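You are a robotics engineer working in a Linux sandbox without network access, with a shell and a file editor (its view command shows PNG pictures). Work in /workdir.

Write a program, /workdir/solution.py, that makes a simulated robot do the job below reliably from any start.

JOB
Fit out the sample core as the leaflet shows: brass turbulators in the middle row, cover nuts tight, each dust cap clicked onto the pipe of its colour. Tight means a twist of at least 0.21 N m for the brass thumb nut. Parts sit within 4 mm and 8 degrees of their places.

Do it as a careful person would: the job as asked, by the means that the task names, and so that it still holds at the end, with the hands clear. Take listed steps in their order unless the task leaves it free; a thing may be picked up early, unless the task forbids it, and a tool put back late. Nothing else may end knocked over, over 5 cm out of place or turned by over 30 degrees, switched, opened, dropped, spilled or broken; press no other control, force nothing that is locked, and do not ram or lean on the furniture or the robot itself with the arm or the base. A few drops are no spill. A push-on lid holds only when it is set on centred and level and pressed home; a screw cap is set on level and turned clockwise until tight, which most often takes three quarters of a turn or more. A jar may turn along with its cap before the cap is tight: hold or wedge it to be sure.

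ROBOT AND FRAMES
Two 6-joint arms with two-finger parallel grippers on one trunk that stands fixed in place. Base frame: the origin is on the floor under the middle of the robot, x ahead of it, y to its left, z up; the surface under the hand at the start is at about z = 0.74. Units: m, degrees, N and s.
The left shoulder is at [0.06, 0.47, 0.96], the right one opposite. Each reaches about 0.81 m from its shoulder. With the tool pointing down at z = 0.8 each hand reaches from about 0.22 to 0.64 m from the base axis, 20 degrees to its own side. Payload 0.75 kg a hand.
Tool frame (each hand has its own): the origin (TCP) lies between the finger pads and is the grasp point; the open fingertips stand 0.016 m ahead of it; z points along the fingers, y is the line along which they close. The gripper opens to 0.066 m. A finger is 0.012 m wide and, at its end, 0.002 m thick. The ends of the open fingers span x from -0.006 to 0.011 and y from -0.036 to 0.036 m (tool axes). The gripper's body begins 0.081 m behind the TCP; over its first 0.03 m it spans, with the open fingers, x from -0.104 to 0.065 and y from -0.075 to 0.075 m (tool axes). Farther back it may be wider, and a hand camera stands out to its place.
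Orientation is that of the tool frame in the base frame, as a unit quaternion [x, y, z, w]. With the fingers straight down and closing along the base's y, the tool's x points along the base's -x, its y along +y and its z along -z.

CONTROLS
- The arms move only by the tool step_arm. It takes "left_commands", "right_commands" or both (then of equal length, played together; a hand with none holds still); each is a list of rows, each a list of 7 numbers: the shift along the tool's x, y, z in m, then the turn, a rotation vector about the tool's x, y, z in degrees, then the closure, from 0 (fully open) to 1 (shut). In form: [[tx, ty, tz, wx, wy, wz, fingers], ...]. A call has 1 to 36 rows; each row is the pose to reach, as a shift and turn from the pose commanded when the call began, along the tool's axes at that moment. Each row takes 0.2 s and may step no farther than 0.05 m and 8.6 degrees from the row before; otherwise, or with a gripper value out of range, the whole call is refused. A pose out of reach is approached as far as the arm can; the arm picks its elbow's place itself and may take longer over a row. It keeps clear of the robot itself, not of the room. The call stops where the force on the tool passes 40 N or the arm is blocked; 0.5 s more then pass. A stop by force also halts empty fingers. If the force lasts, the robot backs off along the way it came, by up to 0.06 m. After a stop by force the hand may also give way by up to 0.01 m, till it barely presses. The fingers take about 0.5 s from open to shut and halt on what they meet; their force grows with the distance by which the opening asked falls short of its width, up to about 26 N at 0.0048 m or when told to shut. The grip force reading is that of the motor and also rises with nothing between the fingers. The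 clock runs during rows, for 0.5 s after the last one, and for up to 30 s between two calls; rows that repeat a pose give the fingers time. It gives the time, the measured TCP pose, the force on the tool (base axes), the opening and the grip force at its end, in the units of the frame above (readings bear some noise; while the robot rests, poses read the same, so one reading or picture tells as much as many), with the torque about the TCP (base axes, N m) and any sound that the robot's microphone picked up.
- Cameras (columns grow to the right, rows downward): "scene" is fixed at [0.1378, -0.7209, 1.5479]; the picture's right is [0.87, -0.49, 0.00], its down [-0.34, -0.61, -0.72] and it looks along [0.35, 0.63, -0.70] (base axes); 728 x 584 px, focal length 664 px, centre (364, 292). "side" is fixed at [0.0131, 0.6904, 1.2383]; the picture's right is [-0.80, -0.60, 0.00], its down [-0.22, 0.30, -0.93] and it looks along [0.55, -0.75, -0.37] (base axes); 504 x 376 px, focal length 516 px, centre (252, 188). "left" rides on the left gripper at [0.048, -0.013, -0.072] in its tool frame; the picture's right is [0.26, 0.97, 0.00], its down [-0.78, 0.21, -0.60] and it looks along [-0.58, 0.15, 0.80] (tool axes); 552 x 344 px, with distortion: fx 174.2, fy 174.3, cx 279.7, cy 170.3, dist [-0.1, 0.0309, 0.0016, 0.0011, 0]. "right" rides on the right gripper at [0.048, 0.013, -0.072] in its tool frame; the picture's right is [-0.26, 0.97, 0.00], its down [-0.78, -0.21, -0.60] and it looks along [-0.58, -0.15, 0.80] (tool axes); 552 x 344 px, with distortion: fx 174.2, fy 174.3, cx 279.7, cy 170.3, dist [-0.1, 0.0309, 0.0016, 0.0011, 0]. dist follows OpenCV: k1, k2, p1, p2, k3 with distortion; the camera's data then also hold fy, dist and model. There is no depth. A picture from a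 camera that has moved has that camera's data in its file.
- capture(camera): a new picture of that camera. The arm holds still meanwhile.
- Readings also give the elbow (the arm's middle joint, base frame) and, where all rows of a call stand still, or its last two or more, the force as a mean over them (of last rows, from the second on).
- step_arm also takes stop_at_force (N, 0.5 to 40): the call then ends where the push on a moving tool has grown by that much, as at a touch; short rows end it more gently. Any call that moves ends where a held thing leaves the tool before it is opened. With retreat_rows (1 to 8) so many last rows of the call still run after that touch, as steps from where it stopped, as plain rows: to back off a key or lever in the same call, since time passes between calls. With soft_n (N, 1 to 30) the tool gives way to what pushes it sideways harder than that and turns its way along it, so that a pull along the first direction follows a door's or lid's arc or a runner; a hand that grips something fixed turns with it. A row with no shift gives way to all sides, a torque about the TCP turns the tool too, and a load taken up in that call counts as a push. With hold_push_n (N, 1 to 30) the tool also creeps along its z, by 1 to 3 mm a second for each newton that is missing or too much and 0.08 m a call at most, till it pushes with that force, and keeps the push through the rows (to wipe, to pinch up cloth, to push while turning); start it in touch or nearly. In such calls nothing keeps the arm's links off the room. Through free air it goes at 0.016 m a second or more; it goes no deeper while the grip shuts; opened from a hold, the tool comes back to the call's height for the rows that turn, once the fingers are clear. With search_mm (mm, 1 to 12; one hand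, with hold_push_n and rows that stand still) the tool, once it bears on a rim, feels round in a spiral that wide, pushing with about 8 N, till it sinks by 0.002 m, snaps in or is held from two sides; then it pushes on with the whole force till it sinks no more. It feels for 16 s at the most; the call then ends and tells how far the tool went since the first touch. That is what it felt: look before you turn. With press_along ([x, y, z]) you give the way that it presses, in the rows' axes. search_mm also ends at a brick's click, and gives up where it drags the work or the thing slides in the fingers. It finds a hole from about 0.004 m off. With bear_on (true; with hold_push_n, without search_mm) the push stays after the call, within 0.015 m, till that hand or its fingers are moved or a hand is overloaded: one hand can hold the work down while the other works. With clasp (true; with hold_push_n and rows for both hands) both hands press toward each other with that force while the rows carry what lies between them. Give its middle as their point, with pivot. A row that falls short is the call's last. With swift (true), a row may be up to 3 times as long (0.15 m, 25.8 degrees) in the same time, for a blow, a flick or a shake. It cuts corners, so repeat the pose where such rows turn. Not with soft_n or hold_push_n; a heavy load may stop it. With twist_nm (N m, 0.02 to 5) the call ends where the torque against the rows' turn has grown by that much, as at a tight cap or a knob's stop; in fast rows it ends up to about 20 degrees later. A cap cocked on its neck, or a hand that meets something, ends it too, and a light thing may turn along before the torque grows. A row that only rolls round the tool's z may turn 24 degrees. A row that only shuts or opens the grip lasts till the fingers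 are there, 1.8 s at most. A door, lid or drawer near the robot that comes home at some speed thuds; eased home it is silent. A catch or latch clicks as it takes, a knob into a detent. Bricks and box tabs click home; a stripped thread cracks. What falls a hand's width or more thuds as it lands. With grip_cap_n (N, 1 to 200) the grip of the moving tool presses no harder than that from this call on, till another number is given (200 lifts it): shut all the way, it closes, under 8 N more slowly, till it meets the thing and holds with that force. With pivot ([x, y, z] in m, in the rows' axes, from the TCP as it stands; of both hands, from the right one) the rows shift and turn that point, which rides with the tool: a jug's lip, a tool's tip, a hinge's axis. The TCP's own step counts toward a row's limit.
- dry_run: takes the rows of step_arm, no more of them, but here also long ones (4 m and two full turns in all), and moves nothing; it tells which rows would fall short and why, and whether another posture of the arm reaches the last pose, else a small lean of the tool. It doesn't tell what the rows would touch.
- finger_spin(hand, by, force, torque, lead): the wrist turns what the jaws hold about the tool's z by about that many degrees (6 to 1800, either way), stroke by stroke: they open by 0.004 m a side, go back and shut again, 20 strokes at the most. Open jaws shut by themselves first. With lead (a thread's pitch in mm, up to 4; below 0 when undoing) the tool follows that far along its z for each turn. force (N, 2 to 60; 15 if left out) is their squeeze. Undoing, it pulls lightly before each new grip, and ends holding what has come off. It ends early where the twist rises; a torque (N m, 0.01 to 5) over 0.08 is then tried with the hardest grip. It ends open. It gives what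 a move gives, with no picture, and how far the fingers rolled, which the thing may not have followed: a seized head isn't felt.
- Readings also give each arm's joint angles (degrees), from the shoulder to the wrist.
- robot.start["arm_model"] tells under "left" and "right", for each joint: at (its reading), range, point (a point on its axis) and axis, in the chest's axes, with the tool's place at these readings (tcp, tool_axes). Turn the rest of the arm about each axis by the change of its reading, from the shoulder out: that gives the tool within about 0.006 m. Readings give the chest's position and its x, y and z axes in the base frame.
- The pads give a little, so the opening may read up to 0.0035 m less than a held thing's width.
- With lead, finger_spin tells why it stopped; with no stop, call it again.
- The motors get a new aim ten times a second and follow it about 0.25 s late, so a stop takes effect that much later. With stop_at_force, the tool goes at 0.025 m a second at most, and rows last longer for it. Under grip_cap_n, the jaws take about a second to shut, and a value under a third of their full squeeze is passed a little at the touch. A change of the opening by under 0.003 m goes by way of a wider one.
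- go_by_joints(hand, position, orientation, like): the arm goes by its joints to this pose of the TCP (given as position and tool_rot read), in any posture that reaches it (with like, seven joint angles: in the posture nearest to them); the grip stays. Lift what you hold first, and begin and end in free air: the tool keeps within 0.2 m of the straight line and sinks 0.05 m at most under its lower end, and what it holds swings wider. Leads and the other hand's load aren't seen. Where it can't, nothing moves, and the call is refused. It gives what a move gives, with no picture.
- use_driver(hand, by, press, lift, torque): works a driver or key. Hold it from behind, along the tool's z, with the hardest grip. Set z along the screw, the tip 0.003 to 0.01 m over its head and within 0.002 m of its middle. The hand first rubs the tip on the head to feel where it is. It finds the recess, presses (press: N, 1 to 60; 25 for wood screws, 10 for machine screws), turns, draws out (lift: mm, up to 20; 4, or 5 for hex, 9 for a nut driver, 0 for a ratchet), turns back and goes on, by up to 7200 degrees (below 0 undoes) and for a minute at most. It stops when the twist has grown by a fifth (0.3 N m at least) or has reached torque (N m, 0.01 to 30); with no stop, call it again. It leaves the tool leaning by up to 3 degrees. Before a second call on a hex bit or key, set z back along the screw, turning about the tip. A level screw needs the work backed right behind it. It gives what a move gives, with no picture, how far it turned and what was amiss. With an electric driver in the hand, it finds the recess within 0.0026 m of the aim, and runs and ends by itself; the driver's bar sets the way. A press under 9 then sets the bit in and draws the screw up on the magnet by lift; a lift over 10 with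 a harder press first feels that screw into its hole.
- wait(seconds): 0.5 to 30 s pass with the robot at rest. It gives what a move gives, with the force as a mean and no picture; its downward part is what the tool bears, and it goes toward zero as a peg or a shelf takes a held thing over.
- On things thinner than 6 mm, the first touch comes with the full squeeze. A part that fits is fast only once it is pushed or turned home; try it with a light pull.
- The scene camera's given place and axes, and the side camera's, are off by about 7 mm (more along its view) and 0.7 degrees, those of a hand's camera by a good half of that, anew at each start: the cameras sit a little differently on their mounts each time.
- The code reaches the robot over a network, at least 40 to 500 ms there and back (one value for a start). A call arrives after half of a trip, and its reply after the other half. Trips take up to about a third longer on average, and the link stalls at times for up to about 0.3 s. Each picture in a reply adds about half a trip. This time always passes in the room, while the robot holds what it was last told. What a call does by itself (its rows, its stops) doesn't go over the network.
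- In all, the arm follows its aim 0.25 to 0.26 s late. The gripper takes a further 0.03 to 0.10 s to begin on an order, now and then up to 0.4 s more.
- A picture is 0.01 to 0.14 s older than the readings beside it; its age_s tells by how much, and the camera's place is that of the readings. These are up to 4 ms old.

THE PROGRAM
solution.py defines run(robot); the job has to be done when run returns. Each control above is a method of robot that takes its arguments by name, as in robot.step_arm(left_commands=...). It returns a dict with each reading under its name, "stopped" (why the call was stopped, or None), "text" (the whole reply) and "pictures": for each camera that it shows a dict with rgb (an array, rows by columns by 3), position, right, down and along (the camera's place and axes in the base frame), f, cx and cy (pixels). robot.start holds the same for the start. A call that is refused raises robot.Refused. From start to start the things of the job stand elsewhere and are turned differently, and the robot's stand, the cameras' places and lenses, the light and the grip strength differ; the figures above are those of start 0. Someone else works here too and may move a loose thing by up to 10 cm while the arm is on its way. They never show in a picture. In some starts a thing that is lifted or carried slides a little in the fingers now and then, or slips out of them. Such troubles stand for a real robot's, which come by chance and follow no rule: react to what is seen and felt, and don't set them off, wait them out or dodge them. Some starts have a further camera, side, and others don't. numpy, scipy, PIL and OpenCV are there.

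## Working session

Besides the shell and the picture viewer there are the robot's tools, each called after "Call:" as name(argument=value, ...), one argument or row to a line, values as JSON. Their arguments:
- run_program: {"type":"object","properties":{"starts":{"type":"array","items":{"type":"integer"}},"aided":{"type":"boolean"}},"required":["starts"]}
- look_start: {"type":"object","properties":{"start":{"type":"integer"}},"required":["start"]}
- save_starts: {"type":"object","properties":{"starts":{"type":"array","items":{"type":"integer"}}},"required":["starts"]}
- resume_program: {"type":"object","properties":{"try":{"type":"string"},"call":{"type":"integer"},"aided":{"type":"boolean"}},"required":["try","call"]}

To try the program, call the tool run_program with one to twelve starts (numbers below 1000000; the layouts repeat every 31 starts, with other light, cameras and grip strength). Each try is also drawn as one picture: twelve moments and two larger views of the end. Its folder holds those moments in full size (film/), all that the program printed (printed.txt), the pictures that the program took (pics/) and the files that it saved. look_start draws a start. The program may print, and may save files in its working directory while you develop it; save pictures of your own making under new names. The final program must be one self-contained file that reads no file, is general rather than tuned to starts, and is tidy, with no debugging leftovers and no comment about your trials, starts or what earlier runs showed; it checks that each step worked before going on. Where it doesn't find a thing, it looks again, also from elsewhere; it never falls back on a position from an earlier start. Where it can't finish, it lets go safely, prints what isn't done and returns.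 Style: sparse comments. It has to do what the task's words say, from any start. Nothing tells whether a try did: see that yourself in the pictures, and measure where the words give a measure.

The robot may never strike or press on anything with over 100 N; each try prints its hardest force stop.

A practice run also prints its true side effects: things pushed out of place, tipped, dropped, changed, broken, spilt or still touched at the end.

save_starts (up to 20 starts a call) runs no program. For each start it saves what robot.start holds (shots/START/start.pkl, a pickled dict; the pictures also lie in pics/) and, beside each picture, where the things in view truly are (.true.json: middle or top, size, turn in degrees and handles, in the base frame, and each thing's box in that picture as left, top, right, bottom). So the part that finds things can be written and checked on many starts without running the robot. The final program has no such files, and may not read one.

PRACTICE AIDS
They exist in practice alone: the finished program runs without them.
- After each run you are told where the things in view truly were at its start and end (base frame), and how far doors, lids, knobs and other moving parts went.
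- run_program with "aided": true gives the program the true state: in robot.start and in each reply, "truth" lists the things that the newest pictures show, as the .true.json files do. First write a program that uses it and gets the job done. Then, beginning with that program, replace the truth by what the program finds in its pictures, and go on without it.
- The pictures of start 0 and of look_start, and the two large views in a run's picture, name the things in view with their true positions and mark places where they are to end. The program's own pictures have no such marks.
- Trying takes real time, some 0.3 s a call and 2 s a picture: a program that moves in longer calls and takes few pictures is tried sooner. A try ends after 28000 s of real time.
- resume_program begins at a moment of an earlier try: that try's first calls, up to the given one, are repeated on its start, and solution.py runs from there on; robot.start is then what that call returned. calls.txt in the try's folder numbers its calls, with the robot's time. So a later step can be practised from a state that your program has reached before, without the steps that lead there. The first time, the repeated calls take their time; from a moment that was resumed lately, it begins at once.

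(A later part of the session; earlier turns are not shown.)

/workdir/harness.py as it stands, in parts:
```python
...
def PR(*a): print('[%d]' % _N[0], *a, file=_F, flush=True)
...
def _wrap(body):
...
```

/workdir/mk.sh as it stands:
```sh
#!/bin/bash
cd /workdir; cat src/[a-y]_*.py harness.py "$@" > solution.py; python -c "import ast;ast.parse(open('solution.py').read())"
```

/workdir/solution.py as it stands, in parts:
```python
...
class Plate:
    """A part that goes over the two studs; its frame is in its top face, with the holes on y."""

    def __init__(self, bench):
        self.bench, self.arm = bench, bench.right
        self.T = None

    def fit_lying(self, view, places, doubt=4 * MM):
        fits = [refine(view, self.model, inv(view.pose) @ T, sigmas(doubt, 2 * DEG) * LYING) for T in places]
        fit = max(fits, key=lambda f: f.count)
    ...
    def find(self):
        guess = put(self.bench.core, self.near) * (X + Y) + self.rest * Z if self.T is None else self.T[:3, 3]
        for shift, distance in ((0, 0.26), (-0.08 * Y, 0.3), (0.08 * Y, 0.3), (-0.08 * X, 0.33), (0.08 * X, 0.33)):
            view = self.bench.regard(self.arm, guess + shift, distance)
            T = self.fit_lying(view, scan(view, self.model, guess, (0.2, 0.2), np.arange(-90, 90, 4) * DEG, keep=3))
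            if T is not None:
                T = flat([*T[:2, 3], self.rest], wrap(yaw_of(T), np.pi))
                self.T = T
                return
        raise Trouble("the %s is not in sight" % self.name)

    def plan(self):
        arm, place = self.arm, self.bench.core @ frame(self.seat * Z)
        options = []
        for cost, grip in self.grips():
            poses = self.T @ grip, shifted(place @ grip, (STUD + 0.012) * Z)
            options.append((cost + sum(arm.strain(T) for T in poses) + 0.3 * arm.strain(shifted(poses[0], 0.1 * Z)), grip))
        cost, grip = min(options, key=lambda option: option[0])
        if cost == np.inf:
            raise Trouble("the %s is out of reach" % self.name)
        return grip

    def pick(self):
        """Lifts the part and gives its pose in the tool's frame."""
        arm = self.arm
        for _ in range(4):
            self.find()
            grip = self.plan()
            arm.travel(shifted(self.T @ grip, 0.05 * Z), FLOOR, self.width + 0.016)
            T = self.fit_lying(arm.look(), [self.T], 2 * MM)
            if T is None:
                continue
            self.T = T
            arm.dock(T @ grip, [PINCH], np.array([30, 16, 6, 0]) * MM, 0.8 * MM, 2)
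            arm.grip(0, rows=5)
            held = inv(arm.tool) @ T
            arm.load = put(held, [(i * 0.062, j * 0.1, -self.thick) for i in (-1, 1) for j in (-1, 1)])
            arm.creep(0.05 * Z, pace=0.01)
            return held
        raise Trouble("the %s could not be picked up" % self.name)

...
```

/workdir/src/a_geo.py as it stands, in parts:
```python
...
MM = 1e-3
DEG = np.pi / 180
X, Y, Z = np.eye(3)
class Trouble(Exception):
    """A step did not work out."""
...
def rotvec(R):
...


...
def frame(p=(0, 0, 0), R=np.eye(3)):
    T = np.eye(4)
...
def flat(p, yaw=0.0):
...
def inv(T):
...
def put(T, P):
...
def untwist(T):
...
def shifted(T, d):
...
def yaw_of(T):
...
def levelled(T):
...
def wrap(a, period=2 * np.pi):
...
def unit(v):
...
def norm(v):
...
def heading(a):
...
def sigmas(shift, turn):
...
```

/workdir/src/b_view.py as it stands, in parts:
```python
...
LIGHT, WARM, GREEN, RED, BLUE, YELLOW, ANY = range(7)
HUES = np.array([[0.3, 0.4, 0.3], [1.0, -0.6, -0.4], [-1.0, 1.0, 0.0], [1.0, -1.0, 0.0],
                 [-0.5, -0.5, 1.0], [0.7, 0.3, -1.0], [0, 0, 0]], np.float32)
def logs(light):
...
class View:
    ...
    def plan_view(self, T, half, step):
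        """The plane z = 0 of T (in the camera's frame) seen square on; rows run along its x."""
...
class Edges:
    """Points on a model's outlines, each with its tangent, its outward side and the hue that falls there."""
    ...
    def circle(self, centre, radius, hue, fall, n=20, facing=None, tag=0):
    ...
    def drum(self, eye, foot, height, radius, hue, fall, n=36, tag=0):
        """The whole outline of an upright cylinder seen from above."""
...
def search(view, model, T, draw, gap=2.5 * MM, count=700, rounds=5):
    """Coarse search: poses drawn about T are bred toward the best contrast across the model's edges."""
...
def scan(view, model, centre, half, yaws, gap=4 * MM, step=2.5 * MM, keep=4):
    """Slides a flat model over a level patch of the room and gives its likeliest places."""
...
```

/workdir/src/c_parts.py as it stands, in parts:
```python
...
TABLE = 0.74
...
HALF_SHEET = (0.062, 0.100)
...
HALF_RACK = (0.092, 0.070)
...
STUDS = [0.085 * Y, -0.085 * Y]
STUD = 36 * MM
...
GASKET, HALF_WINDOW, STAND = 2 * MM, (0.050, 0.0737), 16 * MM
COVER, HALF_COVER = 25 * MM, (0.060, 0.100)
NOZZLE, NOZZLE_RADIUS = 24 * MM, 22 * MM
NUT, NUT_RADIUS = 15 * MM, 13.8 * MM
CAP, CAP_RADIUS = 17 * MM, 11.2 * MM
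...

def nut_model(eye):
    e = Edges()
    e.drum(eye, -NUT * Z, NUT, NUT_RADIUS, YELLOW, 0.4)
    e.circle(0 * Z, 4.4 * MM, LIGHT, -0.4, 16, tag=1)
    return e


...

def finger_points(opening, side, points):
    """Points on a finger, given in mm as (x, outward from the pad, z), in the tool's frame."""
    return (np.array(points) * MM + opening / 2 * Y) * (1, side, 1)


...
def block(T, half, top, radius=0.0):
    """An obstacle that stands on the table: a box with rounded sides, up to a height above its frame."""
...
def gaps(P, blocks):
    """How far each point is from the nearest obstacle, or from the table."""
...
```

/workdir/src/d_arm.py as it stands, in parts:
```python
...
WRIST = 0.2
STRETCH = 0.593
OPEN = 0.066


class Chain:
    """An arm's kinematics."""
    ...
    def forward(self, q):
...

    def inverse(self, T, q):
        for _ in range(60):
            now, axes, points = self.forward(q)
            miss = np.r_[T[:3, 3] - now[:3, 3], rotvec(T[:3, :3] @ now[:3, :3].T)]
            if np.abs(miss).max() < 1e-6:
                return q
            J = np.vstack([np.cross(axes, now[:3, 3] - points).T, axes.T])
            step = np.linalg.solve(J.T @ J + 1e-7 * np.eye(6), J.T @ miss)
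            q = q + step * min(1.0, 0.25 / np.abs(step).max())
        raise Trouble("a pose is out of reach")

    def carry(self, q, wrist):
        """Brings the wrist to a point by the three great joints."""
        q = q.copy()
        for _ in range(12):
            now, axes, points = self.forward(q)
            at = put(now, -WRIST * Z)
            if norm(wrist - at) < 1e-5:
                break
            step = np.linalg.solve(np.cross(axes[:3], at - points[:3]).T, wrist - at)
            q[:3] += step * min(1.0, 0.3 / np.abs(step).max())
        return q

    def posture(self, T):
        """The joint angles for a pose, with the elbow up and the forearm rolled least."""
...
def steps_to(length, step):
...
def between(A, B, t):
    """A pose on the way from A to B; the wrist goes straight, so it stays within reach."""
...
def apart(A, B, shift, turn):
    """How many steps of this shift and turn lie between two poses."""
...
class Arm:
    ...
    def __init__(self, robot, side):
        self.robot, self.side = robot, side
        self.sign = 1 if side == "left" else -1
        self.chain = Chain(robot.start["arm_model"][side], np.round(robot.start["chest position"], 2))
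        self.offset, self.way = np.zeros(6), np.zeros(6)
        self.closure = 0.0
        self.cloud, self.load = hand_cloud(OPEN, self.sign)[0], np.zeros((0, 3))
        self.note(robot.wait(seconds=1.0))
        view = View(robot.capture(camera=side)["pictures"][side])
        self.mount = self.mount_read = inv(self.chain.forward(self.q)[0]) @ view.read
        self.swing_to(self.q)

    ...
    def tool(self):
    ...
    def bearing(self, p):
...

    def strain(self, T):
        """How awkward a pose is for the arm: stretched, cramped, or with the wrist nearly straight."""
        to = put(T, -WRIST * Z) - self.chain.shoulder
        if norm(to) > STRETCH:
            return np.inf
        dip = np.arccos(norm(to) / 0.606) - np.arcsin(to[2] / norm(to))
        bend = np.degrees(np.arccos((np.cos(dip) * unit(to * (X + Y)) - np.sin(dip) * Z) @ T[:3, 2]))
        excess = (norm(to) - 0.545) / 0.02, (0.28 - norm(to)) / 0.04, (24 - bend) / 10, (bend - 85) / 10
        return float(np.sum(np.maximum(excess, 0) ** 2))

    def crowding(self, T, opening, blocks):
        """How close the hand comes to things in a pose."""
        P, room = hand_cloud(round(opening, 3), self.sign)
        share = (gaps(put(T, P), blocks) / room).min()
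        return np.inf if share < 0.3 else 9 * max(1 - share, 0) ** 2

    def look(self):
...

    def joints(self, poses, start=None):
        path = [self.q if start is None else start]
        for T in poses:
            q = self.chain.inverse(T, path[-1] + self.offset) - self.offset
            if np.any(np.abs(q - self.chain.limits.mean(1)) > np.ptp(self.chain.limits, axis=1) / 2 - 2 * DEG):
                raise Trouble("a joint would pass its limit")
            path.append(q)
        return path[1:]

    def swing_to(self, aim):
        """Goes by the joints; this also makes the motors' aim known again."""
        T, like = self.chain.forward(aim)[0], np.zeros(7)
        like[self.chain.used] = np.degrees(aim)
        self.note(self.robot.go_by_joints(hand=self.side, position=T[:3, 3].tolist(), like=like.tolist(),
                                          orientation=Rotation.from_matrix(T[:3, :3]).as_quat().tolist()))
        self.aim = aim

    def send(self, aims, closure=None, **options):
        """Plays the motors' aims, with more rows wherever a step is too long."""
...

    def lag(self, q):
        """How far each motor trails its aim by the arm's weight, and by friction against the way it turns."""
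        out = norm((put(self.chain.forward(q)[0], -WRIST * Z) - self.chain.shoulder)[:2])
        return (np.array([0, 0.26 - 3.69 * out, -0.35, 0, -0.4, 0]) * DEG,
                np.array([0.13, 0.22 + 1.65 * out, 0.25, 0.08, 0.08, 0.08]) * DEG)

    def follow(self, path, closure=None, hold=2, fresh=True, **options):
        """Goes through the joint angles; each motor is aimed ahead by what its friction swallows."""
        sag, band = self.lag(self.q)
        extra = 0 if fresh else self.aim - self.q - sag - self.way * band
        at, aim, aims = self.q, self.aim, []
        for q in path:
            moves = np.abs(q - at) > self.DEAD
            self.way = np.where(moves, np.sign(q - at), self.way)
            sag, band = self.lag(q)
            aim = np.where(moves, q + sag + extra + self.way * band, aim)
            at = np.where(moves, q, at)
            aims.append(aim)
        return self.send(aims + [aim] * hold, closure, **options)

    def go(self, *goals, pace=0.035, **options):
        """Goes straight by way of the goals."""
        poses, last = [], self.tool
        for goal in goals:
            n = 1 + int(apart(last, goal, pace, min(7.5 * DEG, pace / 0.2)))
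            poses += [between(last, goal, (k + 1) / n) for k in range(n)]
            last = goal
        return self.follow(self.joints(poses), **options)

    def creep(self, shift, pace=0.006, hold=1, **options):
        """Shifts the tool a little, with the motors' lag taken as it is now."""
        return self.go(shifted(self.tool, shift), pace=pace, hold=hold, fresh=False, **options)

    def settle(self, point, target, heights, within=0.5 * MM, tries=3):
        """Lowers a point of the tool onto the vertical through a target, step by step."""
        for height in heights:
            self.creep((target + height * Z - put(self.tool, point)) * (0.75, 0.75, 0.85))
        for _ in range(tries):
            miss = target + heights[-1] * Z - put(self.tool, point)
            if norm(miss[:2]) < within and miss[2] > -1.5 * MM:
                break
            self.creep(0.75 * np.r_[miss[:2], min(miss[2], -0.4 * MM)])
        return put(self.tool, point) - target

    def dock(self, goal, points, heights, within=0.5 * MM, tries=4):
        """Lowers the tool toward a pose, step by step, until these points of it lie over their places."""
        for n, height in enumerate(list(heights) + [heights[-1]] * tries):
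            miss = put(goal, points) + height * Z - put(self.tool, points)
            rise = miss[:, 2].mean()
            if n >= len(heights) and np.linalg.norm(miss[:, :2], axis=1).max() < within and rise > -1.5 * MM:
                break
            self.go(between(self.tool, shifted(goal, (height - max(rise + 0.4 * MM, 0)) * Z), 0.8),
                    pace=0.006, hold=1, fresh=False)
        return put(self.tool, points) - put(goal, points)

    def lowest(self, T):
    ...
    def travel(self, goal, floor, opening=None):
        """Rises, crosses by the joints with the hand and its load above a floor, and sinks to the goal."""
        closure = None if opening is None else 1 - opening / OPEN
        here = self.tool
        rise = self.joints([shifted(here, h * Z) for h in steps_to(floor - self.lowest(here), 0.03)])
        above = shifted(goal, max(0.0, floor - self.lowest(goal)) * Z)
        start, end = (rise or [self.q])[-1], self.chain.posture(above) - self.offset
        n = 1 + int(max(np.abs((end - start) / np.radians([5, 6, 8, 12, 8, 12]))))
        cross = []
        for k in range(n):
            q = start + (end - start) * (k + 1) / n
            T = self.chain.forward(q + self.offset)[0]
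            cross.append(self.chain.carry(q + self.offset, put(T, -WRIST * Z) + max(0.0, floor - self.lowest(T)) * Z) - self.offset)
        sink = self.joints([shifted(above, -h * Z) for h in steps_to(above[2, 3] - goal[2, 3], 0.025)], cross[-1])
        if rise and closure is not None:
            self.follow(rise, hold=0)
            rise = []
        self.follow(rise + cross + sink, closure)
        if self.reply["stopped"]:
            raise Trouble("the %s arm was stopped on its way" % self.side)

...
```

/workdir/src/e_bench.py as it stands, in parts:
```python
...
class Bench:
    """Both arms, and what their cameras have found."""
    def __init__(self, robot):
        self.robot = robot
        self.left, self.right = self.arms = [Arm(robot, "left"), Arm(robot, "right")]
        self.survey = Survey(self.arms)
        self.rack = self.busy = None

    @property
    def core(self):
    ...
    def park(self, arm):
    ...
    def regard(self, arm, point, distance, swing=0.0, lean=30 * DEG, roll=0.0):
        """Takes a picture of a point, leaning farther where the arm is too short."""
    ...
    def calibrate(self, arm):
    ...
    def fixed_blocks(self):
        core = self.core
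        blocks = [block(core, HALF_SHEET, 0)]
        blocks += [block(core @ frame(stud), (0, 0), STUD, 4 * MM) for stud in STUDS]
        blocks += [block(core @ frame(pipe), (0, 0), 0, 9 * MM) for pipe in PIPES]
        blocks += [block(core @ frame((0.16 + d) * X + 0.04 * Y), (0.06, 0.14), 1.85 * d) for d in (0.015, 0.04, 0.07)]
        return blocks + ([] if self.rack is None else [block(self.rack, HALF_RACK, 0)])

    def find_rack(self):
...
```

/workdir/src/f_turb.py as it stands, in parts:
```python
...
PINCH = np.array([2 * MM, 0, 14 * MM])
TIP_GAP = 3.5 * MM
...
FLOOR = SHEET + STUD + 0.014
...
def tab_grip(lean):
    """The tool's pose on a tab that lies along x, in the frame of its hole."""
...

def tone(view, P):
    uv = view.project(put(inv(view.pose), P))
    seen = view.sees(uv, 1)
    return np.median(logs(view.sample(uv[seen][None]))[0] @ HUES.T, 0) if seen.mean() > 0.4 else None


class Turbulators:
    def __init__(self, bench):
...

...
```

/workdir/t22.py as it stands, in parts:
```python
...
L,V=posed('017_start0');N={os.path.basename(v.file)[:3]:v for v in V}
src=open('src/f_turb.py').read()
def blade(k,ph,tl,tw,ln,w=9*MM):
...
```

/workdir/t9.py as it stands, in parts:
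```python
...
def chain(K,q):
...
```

View /workdir/v/a.png

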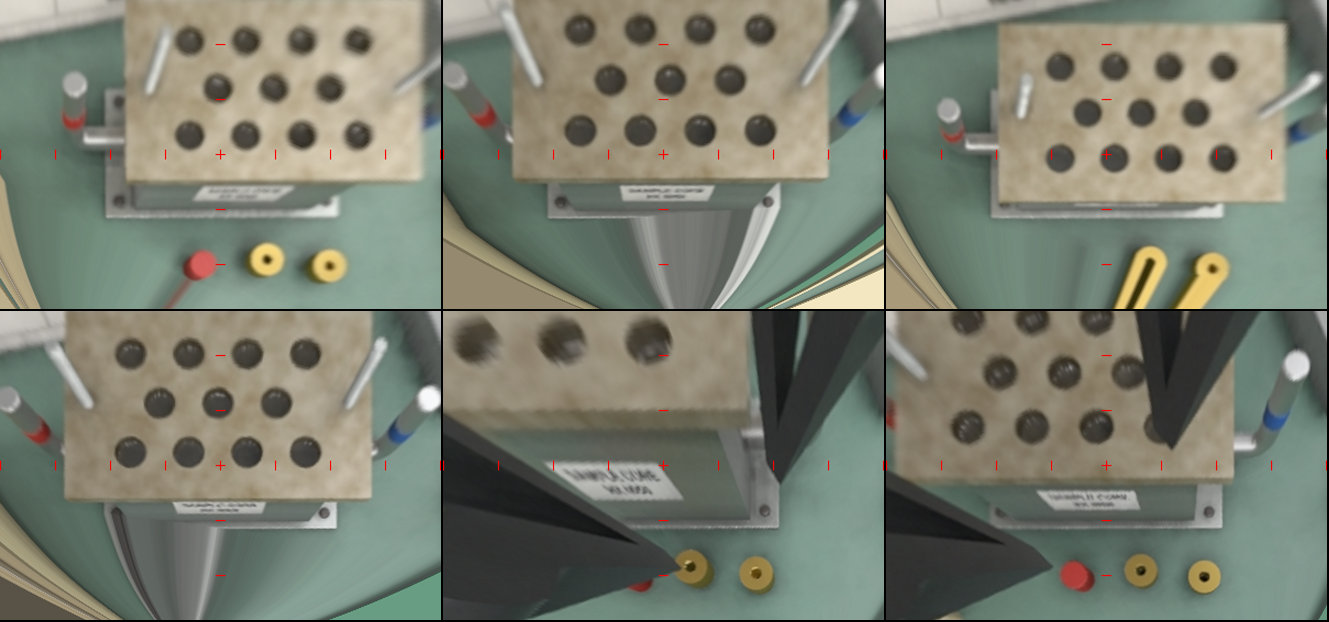

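```bash
cd /workdir && python - <<'E'
s=open('src/d_arm.py').read()
def sub(a,b):
    global s
    assert s.count(a)==1,a
    s=s.replace(a,b)
def cut(a,b,new):
    global s
    i=s.index(a);j=s.index(b,i);s=s[:i]+new+s[j:]
sub("OPEN = 0.066\n","OPEN = 0.066\nLIFTABLE = 1.33\nFRESH, FELT, KEPT = range(3)\n")
cut("    def inverse(self, T, q):","    def carry(",'''    def misfit(self, T, q):
        now, axes, points = self.forward(q)
        return (np.r_[T[:3, 3] - now[:3, 3], rotvec(T[:3, :3] @ now[:3, :3].T)],
                np.vstack([np.cross(axes, now[:3, 3] - points).T, axes.T]))

    def inverse(self, T, q):
        for _ in range(60):
            miss, J = self.misfit(T, q)
            if np.abs(miss).max() < 1e-6:
                return q
            step = np.linalg.solve(J.T @ J + 1e-7 * np.eye(6), J.T @ miss)
            q = q + step * min(1.0, 0.25 / np.abs(step).max())
        raise Trouble("a pose is out of reach")

    def toward(self, T, q, ease=0.1):
        """The next joint angles on a path; a nearly straight wrist gives up some turn rather than spin."""
        weight, rolls, start = sigmas(30, 1) ** 2, np.array([0, 0, 0, 1, 0, 1]), q
        for _ in range(30):
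            miss, J = self.misfit(T, q)
            hold = rolls * max(0.0, ease - 0.4 * min(abs(q[4]), abs(start[4]))) ** 2 + 1e-7
            step = np.linalg.solve(J.T * weight @ J + np.diag(hold), J.T * weight @ miss + hold * (start - q))
            q = q + step * min(1.0, 0.25 / max(np.abs(step).max(), 1e-9))
            if np.abs(step).max() < 1e-6:
                break
        if norm(miss[:3]) > 2 * MM:
            raise Trouble("a pose is out of reach")
        return q

''')
sub("        self.offset, self.way = np.zeros(6), np.zeros(6)\n        self.closure = 0.0\n",
    "        self.offset, self.way, self.extra = np.zeros((3, 6))\n        self.closure = self.weight = 0.0\n")
cut("    def strain(self, T):","    def crowding(",'''    def links(self, T):
        """The elbow and the wrist in a pose, from the shoulder."""
        wrist = put(T, -WRIST * Z) - self.chain.shoulder
        up = np.arcsin(wrist[2] / norm(wrist)) + np.arccos(min(norm(wrist) / 0.606, 1))
        return 0.303 * (np.cos(up) * unit(wrist * (X + Y)) + np.sin(up) * Z), wrist

    def strain(self, T):
        """How awkward a pose is for the arm: stretched, cramped, or with the wrist nearly straight."""
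        elbow, wrist = self.links(T)
        bend = np.degrees(np.arccos(unit(wrist - elbow) @ T[:3, 2]))
        excess = (norm(wrist) - 0.55) / 0.02, (0.28 - norm(wrist)) / 0.04, (24 - bend) / 6, (bend - 85) / 10
        return float(np.sum(np.maximum(excess, 0) ** 2)) if norm(wrist) < STRETCH else np.inf

    def burden(self, T, weight=None):
        """The moment on the shoulder in kg m. Not far past LIFTABLE it holds the arm but cannot raise it."""
        reaches = [norm(p[:2]) for p in (*self.links(T), T[:3, 3] - self.chain.shoulder)]
        return np.dot(reaches, (1.14, 1.18, 0.48 + (self.weight if weight is None else weight)))

    def hoisted(self, T, height):
        """A pose raised by the elbow alone."""
        elbow, wrist = self.links(T)
        out = np.sqrt(norm(wrist - elbow) ** 2 - ((wrist - elbow)[2] + height) ** 2) - norm((wrist - elbow)[:2])
        return shifted(T, height * Z + out * unit(wrist * (X + Y)))

''')
cut("    def joints(self, poses","    def swing_to(",'''    def joints(self, poses, start=None, ease=0.1):
        path = [self.q if start is None else start]
        for T in poses:
            q = self.chain.toward(T, path[-1] + self.offset, ease) - self.offset
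            if np.any(np.abs(q - self.chain.limits.mean(1)) > np.ptp(self.chain.limits, axis=1) / 2 - 2 * DEG):
                raise Trouble("a joint would pass its limit")
            path.append(q)
        return path[1:]

''')
cut("    def lag(self, q):","    def settle(",'''    def lag(self, q):
        """How far each motor trails its aim by the weight it bears, and by friction against the way it turns."""
        T = self.chain.forward(q)[0]
        out, load = norm(self.links(T)[1][:2]), self.weight * norm((T[:3, 3] - self.chain.shoulder)[:2])
        return (np.array([0, 0.26 - 3.69 * out - 2.4 * load, -0.35 - 1.2 * load, 0, -0.3 - load, 0]) * DEG,
                np.array([0.13, 0.22 + 1.65 * out + 0.6 * load, 0.25, 0.08, 0.08, 0.08]) * DEG)

    def follow(self, path, closure=None, hold=2, lag=FRESH, **options):
        """Goes through the joint angles; each motor is aimed ahead by its lag: as reckoned, as felt now, or as before."""
        if lag != KEPT:
            sag, band = self.lag(self.q)
            self.extra = (self.aim - self.q - sag - self.way * band) * (lag == FELT)
        at, aim, aims = self.q, self.aim, []
        for last, goal in zip([self.q] + path, path):
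            brisk = max(0.7, 14 * (1.47 - self.burden(self.chain.forward(last)[0]))) * DEG
            n = 1 + int(max(last[1] - goal[1], 0) / brisk)
            for q in np.linspace(last, goal, n + 1)[1:]:
                moves = np.abs(q - at) > self.DEAD
                self.way = np.where(moves, np.sign(q - at), self.way)
                sag, band = self.lag(q)
                aim = np.where(moves, q + sag + self.extra + self.way * band, aim)
                at = np.where(moves, q, at)
                aims.append(aim)
        return self.send(aims + [aim] * hold, closure, **options)

    def go(self, *goals, pace=0.035, **options):
        """Goes straight by way of the goals."""
        poses, last = [], self.tool
        for goal in goals:
            n = 1 + int(apart(last, goal, pace, min(7.5 * DEG, pace / 0.2)))
            poses += [between(last, goal, (k + 1) / n) for k in range(n)]
            last = goal
        return self.follow(self.joints(poses), **options)

    def creep(self, shift, pace=0.006, hold=1, **options):
        """Shifts the tool a little, with the motors' lag taken as it is now."""
        return self.go(shifted(self.tool, shift), pace=pace, hold=hold, lag=FELT, **options)

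''')
sub('''            self.go(between(self.tool, shifted(goal, (height - max(rise + 0.4 * MM, 0)) * Z), 0.8),
                    pace=0.006, hold=1, fresh=False)
''','''            step = between(self.tool, shifted(goal, (height - max(rise + 0.4 * MM, 0)) * Z), 0.8)
            if self.weight and self.burden(step) > LIFTABLE:
                step = shifted(step, min(0.0, 0.55 * (self.joints([step])[0] - self.q)[1]) * Z)
            self.go(step, pace=0.006, hold=1, lag=FELT)
''')
cut("        here = self.tool\n        rise =","        if rise and closure",'''        here, last = self.tool, self.chain.posture(goal) - self.offset
        rise = self.joints([shifted(here, h * Z) for h in steps_to(floor - self.lowest(here), 0.03)], None, 0.25)
        sink = self.joints([shifted(goal, h * Z) for h in steps_to(floor - self.lowest(goal), 0.025)], last, 0.25)
        start, (end, *sink) = (rise or [self.q])[-1], sink[::-1] + [last]
        n = 1 + int(max(np.abs((end - start) / np.radians([5, 6, 8, 12, 8, 12]))))
        cross = []
        for q in np.linspace(start, end, n + 1)[1:] + self.offset:
            T = self.chain.forward(q)[0]
            cross.append(self.chain.carry(q, put(T, -WRIST * Z) + max(0.0, floor - self.lowest(T)) * Z) - self.offset)
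''')
open('src/d_arm.py','w').write(s)
s=open('src/f_turb.py').read()
s=s.replace('fresh=False','lag=FELT')
i=s.index('def tone(');j=s.index('class Turbulators');tone=s[i:j];s=s[:i]+s[j:]
open('src/f_turb.py','w').write(s)
s=open('src/b_view.py').read()
s+='''

'''+tone.rstrip()+'''


def spots(view, hue, centre, half, keep=8):
    """Where a level patch of the room shows small spots of a hue."""
    light, seen, grid = view.plan_view(inv(view.pose) @ frame(centre), half, 2 * MM)
    value = logs(light) @ HUES[hue]
    value = np.where(seen, value - np.median(value[seen] if seen.any() else 0), 0).astype(np.float32)
    score = cv2.GaussianBlur(value, (0, 0), 3) - cv2.GaussianBlur(value, (0, 0), 9)
    peaks = np.argwhere((score == cv2.dilate(score, np.ones((9, 9)))) & (score > 0.08))
    return [centre + grid[i, j] for i, j in sorted(peaks, key=lambda peak: -score[tuple(peak)])[:keep]]
'''
open('src/b_view.py','w').write(s)
s=open('src/c_parts.py').read()
sub('''def finger_points(''','''class Round:
    """The shape and colour of a nut or a cap; its frame is in its top face."""

    def __init__(self, name, hue, height, radius):
        self.name, self.hue, self.height, self.radius = name, hue, height, radius

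    def model(self, eye):
        e = Edges()
        e.drum(eye, -self.height * Z, self.height, self.radius, self.hue, 0.4)
        if self.hue == YELLOW:
            e.circle(0 * Z, 4.4 * MM, LIGHT, -0.4, 16, tag=1)
        return e

    def sight(self, view, p):
        """The middle of its top face, if it stands on the table near a point."""
        T = inv(view.pose) @ flat([*p[:2], TABLE + self.height])
        T = search(view, self.model, T, np.eye(6)[:, :2] * 2 * MM, 2 * MM, 60, 3)
        fit = refine(view, self.model, T, np.r_[3 * MM, 3 * MM, 0.2 * MM, 1e-3, 1e-3, 1e-3], (2.5, 1.5))
        T, ring = view.pose @ fit.T, np.array([heading(a) for a in np.arange(0, 360, 20) * DEG])
        own, around = tone(view, put(T, 0.62 * self.radius * ring)), tone(view, put(T, 0.026 * ring - 8 * MM * Z))
        if own is None or around is None or fit.count < 28 or fit.share < 0.66:
            return None
        red, blue, yellow = (own - around)[[RED, BLUE, YELLOW]]
        hue = RED if red > 0.6 else BLUE if blue > 0.42 else YELLOW if yellow > 0.18 and red > 0.08 else None
        hollow = self.hue != YELLOW or tone(view, put(T, 1.5 * MM * ring))[LIGHT] < own[LIGHT] - 0.08
        return T[:3, 3] if hue == self.hue and hollow else None


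THUMB_NUT = Round("thumb nut", YELLOW, NUT, NUT_RADIUS)
RED_CAP, BLUE_CAP = Round("red cap", RED, CAP, CAP_RADIUS), Round("blue cap", BLUE, CAP, CAP_RADIUS)


def finger_points(''')
cut("def nut_model(eye):","class Round:","")
open('src/c_parts.py','w').write(s)
s=open('src/e_bench.py').read()
sub("        self.rack = self.busy = None\n","        self.rack = self.busy = None\n        self.lying, self.standing = [], []\n")
sub('''        return blocks + ([] if self.rack is None else [block(self.rack, HALF_RACK, 0)])
''','''        return blocks + self.standing + ([] if self.rack is None else [block(self.rack, HALF_RACK, 0)])

    def all_blocks(self, but=None):
        return self.fixed_blocks() + [block(frame(p), (0, 0), 0, kind.radius) for kind, p in self.lying if p is not but]

    def spot_rounds(self, view, centre, half):
        """Notes the nuts and caps that a picture shows on the table."""
        for kind in (THUMB_NUT, RED_CAP, BLUE_CAP):
            for spot in spots(view, kind.hue, np.r_[centre[:2], TABLE + 8 * MM], half):
                p = kind.sight(view, spot) if gaps(spot[None] + 0.03 * Z, self.fixed_blocks())[0] > 0 else None
                if p is not None:
                    self.lying = [(k, q) for k, q in self.lying if norm(q - p) > 0.02 and (k is not kind or k is THUMB_NUT)]
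                    self.lying.append((kind, p))

    def find_rounds(self, wanted):
        """Looks over the table until all the wanted nuts and caps are known."""
        for arm, x, y in ((self.right, -0.15, -0.06), (self.right, -0.1, -0.24), (self.left, -0.15, 0.08),
                          (self.right, -0.26, -0.2), (self.left, -0.26, 0), (self.right, 0.02, -0.2),
                          (self.left, 0, 0.18), (self.right, -0.1, -0.4), (self.left, -0.2, 0.25)):
            known = [kind for kind, _ in self.lying]
            if all(known.count(kind) >= wanted.count(kind) for kind in wanted):
                return True
            centre = np.r_[put(self.core, [x, y, 0])[:2], TABLE]
            self.spot_rounds(self.regard(arm, centre, 0.27, lean=14 * DEG), centre, (0.22, 0.26))
        return False
''')
open('src/e_bench.py','w').write(s)
E
cat > src/g_plates.py <<'E'


# ---------------------------------------------------------------- gasket and cover

LYING = np.array([1, 1, 0.3, 0.1, 0.1, 1])


def tip_grip(point, azimuth, lean, depth):
    """The tool's pose with the pads over a point and the fingertips this far below it."""
    return flat(point - (depth + TIP_GAP) * Z, azimuth) @ tab_grip(lean)


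class Plate:
    """A part that goes over the two studs; its frame is in its top face, with the holes on y."""

    def __init__(self, bench):
        self.bench, self.arm = bench, bench.right
        self.T = self.held = None
        self.holes = np.array(STUDS) - self.thick * Z
        self.underside = np.array([(x, y, -self.thick) for x in np.linspace(-0.061, 0.061, 9)
                                   for y in np.linspace(-0.1, 0.1, 15)])

    def fit_lying(self, view, places, doubt=4 * MM):
        fits = [refine(view, self.model, inv(view.pose) @ T, sigmas(doubt, 2 * DEG) * LYING) for T in places]
        fit = max(fits, key=lambda f: f.count)
        return levelled(view.pose @ fit.T) if fit.count > 90 and fit.share > 0.68 else None

    def find(self):
        guess = put(self.bench.core, self.near) * (X + Y) + self.rest * Z if self.T is None else self.T[:3, 3]
        for shift, distance in ((0, 0.26), (-0.08 * Y, 0.3), (0.08 * Y, 0.3), (-0.08 * X, 0.33), (0.08 * X, 0.33)):
            view = self.bench.regard(self.arm, guess + shift, distance)
            T = self.fit_lying(view, scan(view, self.model, guess, (0.2, 0.2), np.arange(-90, 90, 4) * DEG, keep=3))
            if T is not None:
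                self.T = flat([*T[:2, 3], self.rest], wrap(yaw_of(T), np.pi))
                return
        raise Trouble("the %s is not in sight" % self.name)

    def drawn_in(self, T):
        """The shift toward the shoulder after which the arm can raise the part."""
        inward = -heading(self.arm.bearing(T[:3, 3]))
        return next(s * inward for s in np.arange(0, 0.4, 0.01)
                    if self.arm.burden(shifted(T, s * inward), self.weight) < LIFTABLE or not self.weight)

    def plan(self):
        arm, place = self.arm, self.bench.core @ frame(self.seat * Z)
        options = [(np.inf, None)]
        for cost, grip in self.grips():
            T = self.T @ grip
            cost += arm.strain(T) + arm.strain(shifted(place @ grip, (STUD + 0.012) * Z))
            if cost < np.inf:
                near = shifted(T, self.drawn_in(T))
                cost += arm.strain(near) + 0.3 * arm.strain(shifted(near, 0.1 * Z)) + apart(T, near, 0.05, 1)
                options.append((cost, grip))
        cost, grip = min(options, key=lambda option: option[0])
        if cost == np.inf:
            raise Trouble("the %s is out of reach" % self.name)
        return grip

    def draw_in(self):
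        """Slides the held part nearer, along a free lane; to get there, the elbow lifts it aside."""
        arm, blocks, lanes = self.arm, self.bench.all_blocks(), []
        shift = self.drawn_in(arm.tool)
        for turn in np.arange(0, -45, -3) * DEG:
            swing = flat(arm.chain.shoulder, turn) @ frame(-arm.chain.shoulder)
            swept = [put(swing @ shifted(self.T, t * shift), self.underside) for t in np.linspace(turn == 0 and 0.3, 1, 6)]
            lanes.append((min(gaps(np.vstack(swept) + 9 * MM * Z, blocks).min(), 7 * MM) + 0.002 * turn, turn, swing))
        _, turn, swing = max(lanes, key=lambda lane: lane[0])
        down = arm.tool
        if turn:
            arm.weight, up = self.weight, arm.hoisted(down, 0.028)
            arm.go(up, pace=0.006)
            arm.follow([arm.q + t * X.tolist().__add__([0, 0, 0])[0] * np.eye(6)[0] for t in np.linspace(0, turn, 2 - int(turn / (2 * DEG)))[1:]], lag=KEPT)
            arm.weight = 0.0
            arm.go(swing @ down, pace=0.005)
        arm.go(swing @ shifted(down, shift), pace=0.008)

    def pick(self):
        arm = self.arm
        for _ in range(4):
            self.find()
            grip = self.plan()
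            arm.travel(shifted(self.T @ grip, 0.05 * Z), FLOOR, self.width + 0.016)
            T = self.fit_lying(arm.look(), [self.T], 2 * MM)
            if T is None:
                continue
            self.T = T
            arm.dock(T @ grip, [PINCH], np.array([30, 16, 6, 0]) * MM, 0.8 * MM, 2)
            arm.grip(0, rows=5)
            self.held = inv(arm.tool) @ T
            if norm(self.drawn_in(arm.tool)):
                self.draw_in()
            arm.load, arm.weight = put(self.held, self.underside), self.weight
            arm.go(shifted(arm.tool, 0.05 * Z), pace=0.01)
            return
        raise Trouble("the %s could not be picked up" % self.name)

    def in_hand(self):
        """Makes sure how the part lies in the fingers."""
        arm = self.arm
        fit = refine(arm.look(), self.held_model, inv(arm.mount) @ self.held, sigmas(2 * MM, 2 * DEG), (6, 4, 3, 2, 1.5))
        self.held = arm.mount @ fit.T

    def depth(self):
        """How far the higher of the two holes has come down its stud."""
        return STUD - put(inv(self.bench.core) @ self.arm.tool @ self.held, self.holes)[:, 2].max()

    def at_depth(self, depth, wobble=np.eye(4)):
        return self.bench.core @ frame((STUD + self.thick - depth) * Z) @ wobble @ inv(self.held)

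    def thread(self):
        """Lowers the part over the studs, circling a little wherever it sticks."""
        arm = self.arm
        for heights, within in (((13, 9), 1.0), ((6, 4, 2), 0.5)):
            self.in_hand()
            arm.dock(self.at_depth(0), put(self.held, self.holes), np.array(heights) * MM, within * MM, 2)
        for depth in self.depths:
            arm.go(self.at_depth(depth), pace=0.004, lag=KEPT)
            for radius in (2 * MM, 3.5 * MM, 5 * MM, None):
                self.in_hand()
                if self.depth() > depth - 5.5 * MM:
                    break
                if radius is None:
                    return False
                turns = np.linspace(0, 4 * np.pi, 17)
                arm.go(*[self.at_depth(depth, flat(size * heading(a), 4 * size * np.sin(1.5 * a)))
                         for a, size in zip(turns, radius * np.sin(turns / 4) ** 2)], pace=0.004, lag=KEPT)
        return True

    def fit(self):
        arm = self.arm
        self.pick()
        self.in_hand()
        over = self.at_depth(-0.02)
        arm.travel(shifted(over, 0.01 * Z - 0.2 * Y - 0.03 * X), over[2, 3] - arm.tool[2, 3] + arm.lowest(arm.tool))
        arm.go(shifted(over, -2 * MM * heading(arm.bearing(over[:3, 3]))), pace=0.025)
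        if not self.thread():
            raise Trouble("the %s does not go over the studs" % self.name)
        arm.load, arm.weight = arm.load[:0], 0.0
        arm.grip(self.width + 0.008, rows=3)
        arm.go(shifted(arm.tool, 0.05 * Z), pace=0.012)


class Gasket(Plate):
    name, near, rest, weight = "gasket", np.array([-0.09, -0.28, 0]), TABLE + STAND + GASKET, 0.0
    thick = seat = GASKET
    width = HALF_SHEET[1] - HALF_WINDOW[1]
    model = held_model = staticmethod(gasket_model)
    depths = np.array([10, 22]) * MM

    def grips(self):
        for along in np.array([0, -12, -24, -36]) * MM:
            for lean in np.arange(0, 53, 3) * DEG:
                yield ((along / 0.03) ** 2 + (lean / (40 * DEG)) ** 2,
                       tip_grip(np.array([along, self.width / 2 - HALF_SHEET[1], 0]), 0, lean, 7 * MM))

    def fit(self):
        super().fit()
        self.bench.standing.append(block(self.T, (0.069, 0.057), -GASKET))


class Cover(Plate):
    name, near, rest, weight = "cover", np.array([0.12, -0.28, 0]), TABLE + COVER, 0.45
    thick, seat = COVER, GASKET + COVER
    width = 2 * NOZZLE_RADIUS
    model = staticmethod(cover_model)
    held_model = staticmethod(functools.partial(cover_model, hue=ANY))
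    depths = np.array([10, 24, 37]) * MM

    def grips(self):
        for azimuth in np.arange(-10, 81, 5) * DEG:
            for lean in np.arange(15, 59, 3) * DEG:
                yield (lean / (40 * DEG)) ** 2, tip_grip(5 * MM * heading(azimuth) * np.sin(lean), azimuth, lean, -5 * MM)
E
python - <<'E'
s=open('/workdir/src/g_plates.py').read()
i=s.index("            arm.follow([arm.q + t * X");j=s.index("\n",i)
s=s[:i]+"            arm.follow([arm.q - t * np.eye(6)[0] for t in steps_to(-turn, 2 * DEG)], lag=KEPT)"+s[j:]
s=s.replace("np.linspace(turn == 0 and 0.3, 1, 6)","np.linspace(0 if turn else 0.3, 1, 6)")
open('/workdir/src/g_plates.py','w').write(s)
E
cat > x12.py <<'E'
_ih=Plate.in_hand
def ih(s):
    held=s.held;_ih(s);h=s.held;a=s.arm;_LOG[-1].update(held=h,name=s.name)
    W=inv(s.bench.core)@a.tool@h
    PR('INHAND',s.name,untwist(inv(held)@h)/sigmas(MM,DEG),_FT[-1].count,'%.2f'%_FT[-1].share,'holes',(put(W,s.holes)-STUDS-STUD*Z).ravel()*1e3,'op %.1f'%(a.opening*1e3));return h
Plate.in_hand=ih
_FT=[];_refine=refine
def refine(*a,**k):
    f=_refine(*a,**k);_FT.append(f);return f
_pl=Plate.plan
def pl(s):
    g=_pl(s);PR('PLAN',s.name,untwist(s.T)/sigmas(MM,DEG),g[:3,3]*1e3,'lean %.0f az %.0f'%(np.degrees(np.arccos(-g[2,2])),np.degrees(np.arctan2(-g[0,1],g[1,1]))),'draw',s.drawn_in(s.T@g));return g
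Plate.plan=pl
E
cat > x14.py <<'E'
def body(robot):
    B=Bench(robot);L,R=B.arms
    B.calibrate(R)
    PR('core',untwist(B.core)/sigmas(MM,DEG))
    PR(B.find_rounds([THUMB_NUT,THUMB_NUT,RED_CAP]),[(k.name,p*1e3) for k,p in B.lying])
    for P in(Gasket,Cover):
        P(B).fit();B.regard(R,B.core[:3,3],.22)
    B.park(R)
run=_wrap(body)
E
./mk.sh x12.py x14.py; sed -i 's/^ *//' /dev/null; python - <<'E'
import re
E
```

```text
sed: couldn't edit /dev/null: not a regular file
```

Call:
run_program(
  starts=[4,25,14],
)

```text
start 4: the program ran to its end; ended at 190 s after 119 calls; force stops 0; side effects: none; picture: runs/026_start4/film.png
truly, at the start (base frame, m): steel turbulator middle [0.46, 0.24, 0.786], turned -81.0 degrees; steel turbulator middle [0.485, 0.163, 0.786], turned -72.0 degrees; steel turbulator middle [0.504, 0.254, 0.786], turned -63.0 degrees; steel turbulator middle [0.516, 0.215, 0.786], turned -81.0 degrees; steel turbulator middle [0.56, 0.229, 0.786], turned -72.0 degrees; steel turbulator middle [0.572, 0.191, 0.786], turned -63.0 degrees; steel turbulator middle [0.592, 0.282, 0.786], turned -81.0 degrees; steel turbulator middle [0.604, 0.243, 0.786], turned -72.0 degrees; brass turbulator middle [0.472, 0.202, 0.786], turned -63.0 degrees; brass turbulator middle [0.528, 0.177, 0.786], turned -81.0 degrees; brass turbulator middle [0.548, 0.268, 0.786], turned -72.0 degrees; header gasket middle [0.58, -0.245, 0.757], turned -90.0 degrees; header cover middle [0.73, -0.251, 0.765], turned 88.0 degrees; brass thumb nut middle [0.517, 0.02, 0.747], turned -64.0 degrees; brass thumb nut middle [0.346, -0.127, 0.747], turned -67.0 degrees; red dust cap middle [0.516, -0.051, 0.748], turned -87.0 degrees
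truly, at the end (base frame, m): steel turbulator middle [0.46, 0.24, 0.786], turned -81.0 degrees; steel turbulator middle [0.485, 0.163, 0.786], turned -72.0 degrees; steel turbulator middle [0.504, 0.254, 0.786], turned -63.0 degrees; steel turbulator middle [0.516, 0.215, 0.786], turned -81.0 degrees; steel turbulator middle [0.56, 0.229, 0.786], turned -72.0 degrees; steel turbulator middle [0.572, 0.191, 0.786], turned -63.0 degrees; steel turbulator middle [0.592, 0.282, 0.786], turned -81.0 degrees; steel turbulator middle [0.604, 0.243, 0.786], turned -72.0 degrees; brass turbulator middle [0.472, 0.202, 0.786], turned -63.0 degrees; brass turbulator middle [0.528, 0.177, 0.786], turned -81.0 degrees; brass turbulator middle [0.548, 0.268, 0.786], turned -72.0 degrees; header gasket middle [0.635, 0.03, 0.813], turned -90.0 degrees; header cover middle [0.635, 0.03, 0.839], turned 90.0 degrees; brass thumb nut middle [0.517, 0.02, 0.747], turned -64.0 degrees; brass thumb nut middle [0.346, -0.127, 0.747], turned -67.0 degrees; red dust cap middle [0.516, -0.051, 0.748], turned -87.0 degrees

start 25: the program ran to its end; ended at 124 s after 76 calls; force stops 0; side effects: none; picture: runs/026_start25/film.png
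truly, at the start (base frame, m): steel turbulator middle [0.464, 0.305, 0.786], turned -93.0 degrees; steel turbulator middle [0.472, 0.226, 0.786], turned -84.0 degrees; steel turbulator middle [0.509, 0.31, 0.786], turned -75.0 degrees; steel turbulator middle [0.513, 0.27, 0.786], turned -93.0 degrees; steel turbulator middle [0.559, 0.275, 0.786], turned -84.0 degrees; steel turbulator middle [0.563, 0.235, 0.786], turned -75.0 degrees; steel turbulator middle [0.601, 0.319, 0.786], turned -93.0 degrees; steel turbulator middle [0.605, 0.279, 0.786], turned -84.0 degrees; brass turbulator middle [0.468, 0.265, 0.786], turned -75.0 degrees; brass turbulator middle [0.517, 0.23, 0.786], turned -93.0 degrees; brass turbulator middle [0.555, 0.315, 0.786], turned -84.0 degrees; header gasket middle [0.557, -0.317, 0.757], turned -102.0 degrees; header cover middle [0.734, -0.293, 0.765], turned -93.0 degrees; brass thumb nut middle [0.291, -0.086, 0.747], turned -125.0 degrees; brass thumb nut middle [0.478, -0.156, 0.747], turned -121.0 degrees; red dust cap middle [0.398, 0.036, 0.748], turned 58.0 degrees
truly, at the end (base frame, m): steel turbulator middle [0.464, 0.305, 0.786], turned -93.0 degrees; steel turbulator middle [0.472, 0.226, 0.786], turned -84.0 degrees; steel turbulator middle [0.509, 0.31, 0.786], turned -75.0 degrees; steel turbulator middle [0.513, 0.27, 0.786], turned -93.0 degrees; steel turbulator middle [0.559, 0.275, 0.786], turned -84.0 degrees; steel turbulator middle [0.563, 0.235, 0.786], turned -75.0 degrees; steel turbulator middle [0.601, 0.319, 0.786], turned -93.0 degrees; steel turbulator middle [0.605, 0.279, 0.786], turned -84.0 degrees; brass turbulator middle [0.468, 0.265, 0.786], turned -75.0 degrees; brass turbulator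 middle [0.517, 0.23, 0.786], turned -93.0 degrees; brass turbulator middle [0.555, 0.315, 0.786], turned -84.0 degrees; header gasket middle [0.535, -0.02, 0.813], turned -90.0 degrees; header cover middle [0.734, -0.293, 0.765], turned -93.0 degrees; brass thumb nut middle [0.291, -0.086, 0.747], turned -125.0 degrees; brass thumb nut middle [0.478, -0.156, 0.747], turned -121.0 degrees; red dust cap middle [0.398, 0.036, 0.748], turned 58.0 degrees
<run_path>.Trouble: the cover could not be picked up

start 14: the program ran to its end; ended at 153 s after 99 calls; force stops 0; side effects: none; picture: runs/026_start14/film.png
truly, at the start (base frame, m): steel turbulator middle [0.425, 0.208, 0.786], turned -93.0 degrees; steel turbulator middle [0.433, 0.129, 0.786], turned -84.0 degrees; steel turbulator middle [0.471, 0.213, 0.786], turned -75.0 degrees; steel turbulator middle [0.475, 0.173, 0.786], turned -93.0 degrees; steel turbulator middle [0.521, 0.177, 0.786], turned -84.0 degrees; steel turbulator middle [0.525, 0.138, 0.786], turned -75.0 degrees; steel turbulator middle [0.563, 0.222, 0.786], turned -93.0 degrees; steel turbulator middle [0.567, 0.182, 0.786], turned -84.0 degrees; brass turbulator middle [0.429, 0.169, 0.786], turned -75.0 degrees; brass turbulator middle [0.479, 0.133, 0.786], turned -93.0 degrees; brass turbulator middle [0.517, 0.217, 0.786], turned -84.0 degrees; header gasket middle [0.37, -0.353, 0.757], turned -80.0 degrees; header cover middle [0.657, -0.336, 0.765], turned -88.0 degrees; brass thumb nut middle [0.535, -0.221, 0.747], turned -91.0 degrees; brass thumb nut middle [0.341, -0.065, 0.747], turned 52.0 degrees; red dust cap middle [0.422, -0.187, 0.748], turned -159.0 degrees
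truly, at the end (base frame, m): steel turbulator middle [0.425, 0.208, 0.786], turned -93.0 degrees; steel turbulator middle [0.433, 0.129, 0.786], turned -84.0 degrees; steel turbulator middle [0.471, 0.213, 0.786], turned -75.0 degrees; steel turbulator middle [0.475, 0.173, 0.786], turned -93.0 degrees; steel turbulator middle [0.521, 0.177, 0.786], turned -84.0 degrees; steel turbulator middle [0.525, 0.138, 0.786], turned -75.0 degrees; steel turbulator middle [0.563, 0.222, 0.786], turned -93.0 degrees; steel turbulator middle [0.567, 0.182, 0.786], turned -84.0 degrees; brass turbulator middle [0.429, 0.169, 0.786], turned -75.0 degrees; brass turbulator middle [0.479, 0.133, 0.786], turned -93.0 degrees; brass turbulator middle [0.517, 0.217, 0.786], turned -84.0 degrees; header gasket middle [0.535, -0.07, 0.813], turned -90.0 degrees; header cover middle [0.535, -0.069, 0.839], turned -89.0 degrees; brass thumb nut middle [0.341, -0.065, 0.747], turned 52.0 degrees; red dust cap middle [0.422, -0.187, 0.748], turned -159.0 degrees; blue dust cap middle [0.45, 0.052, 0.748], turned -105.0 degrees
```

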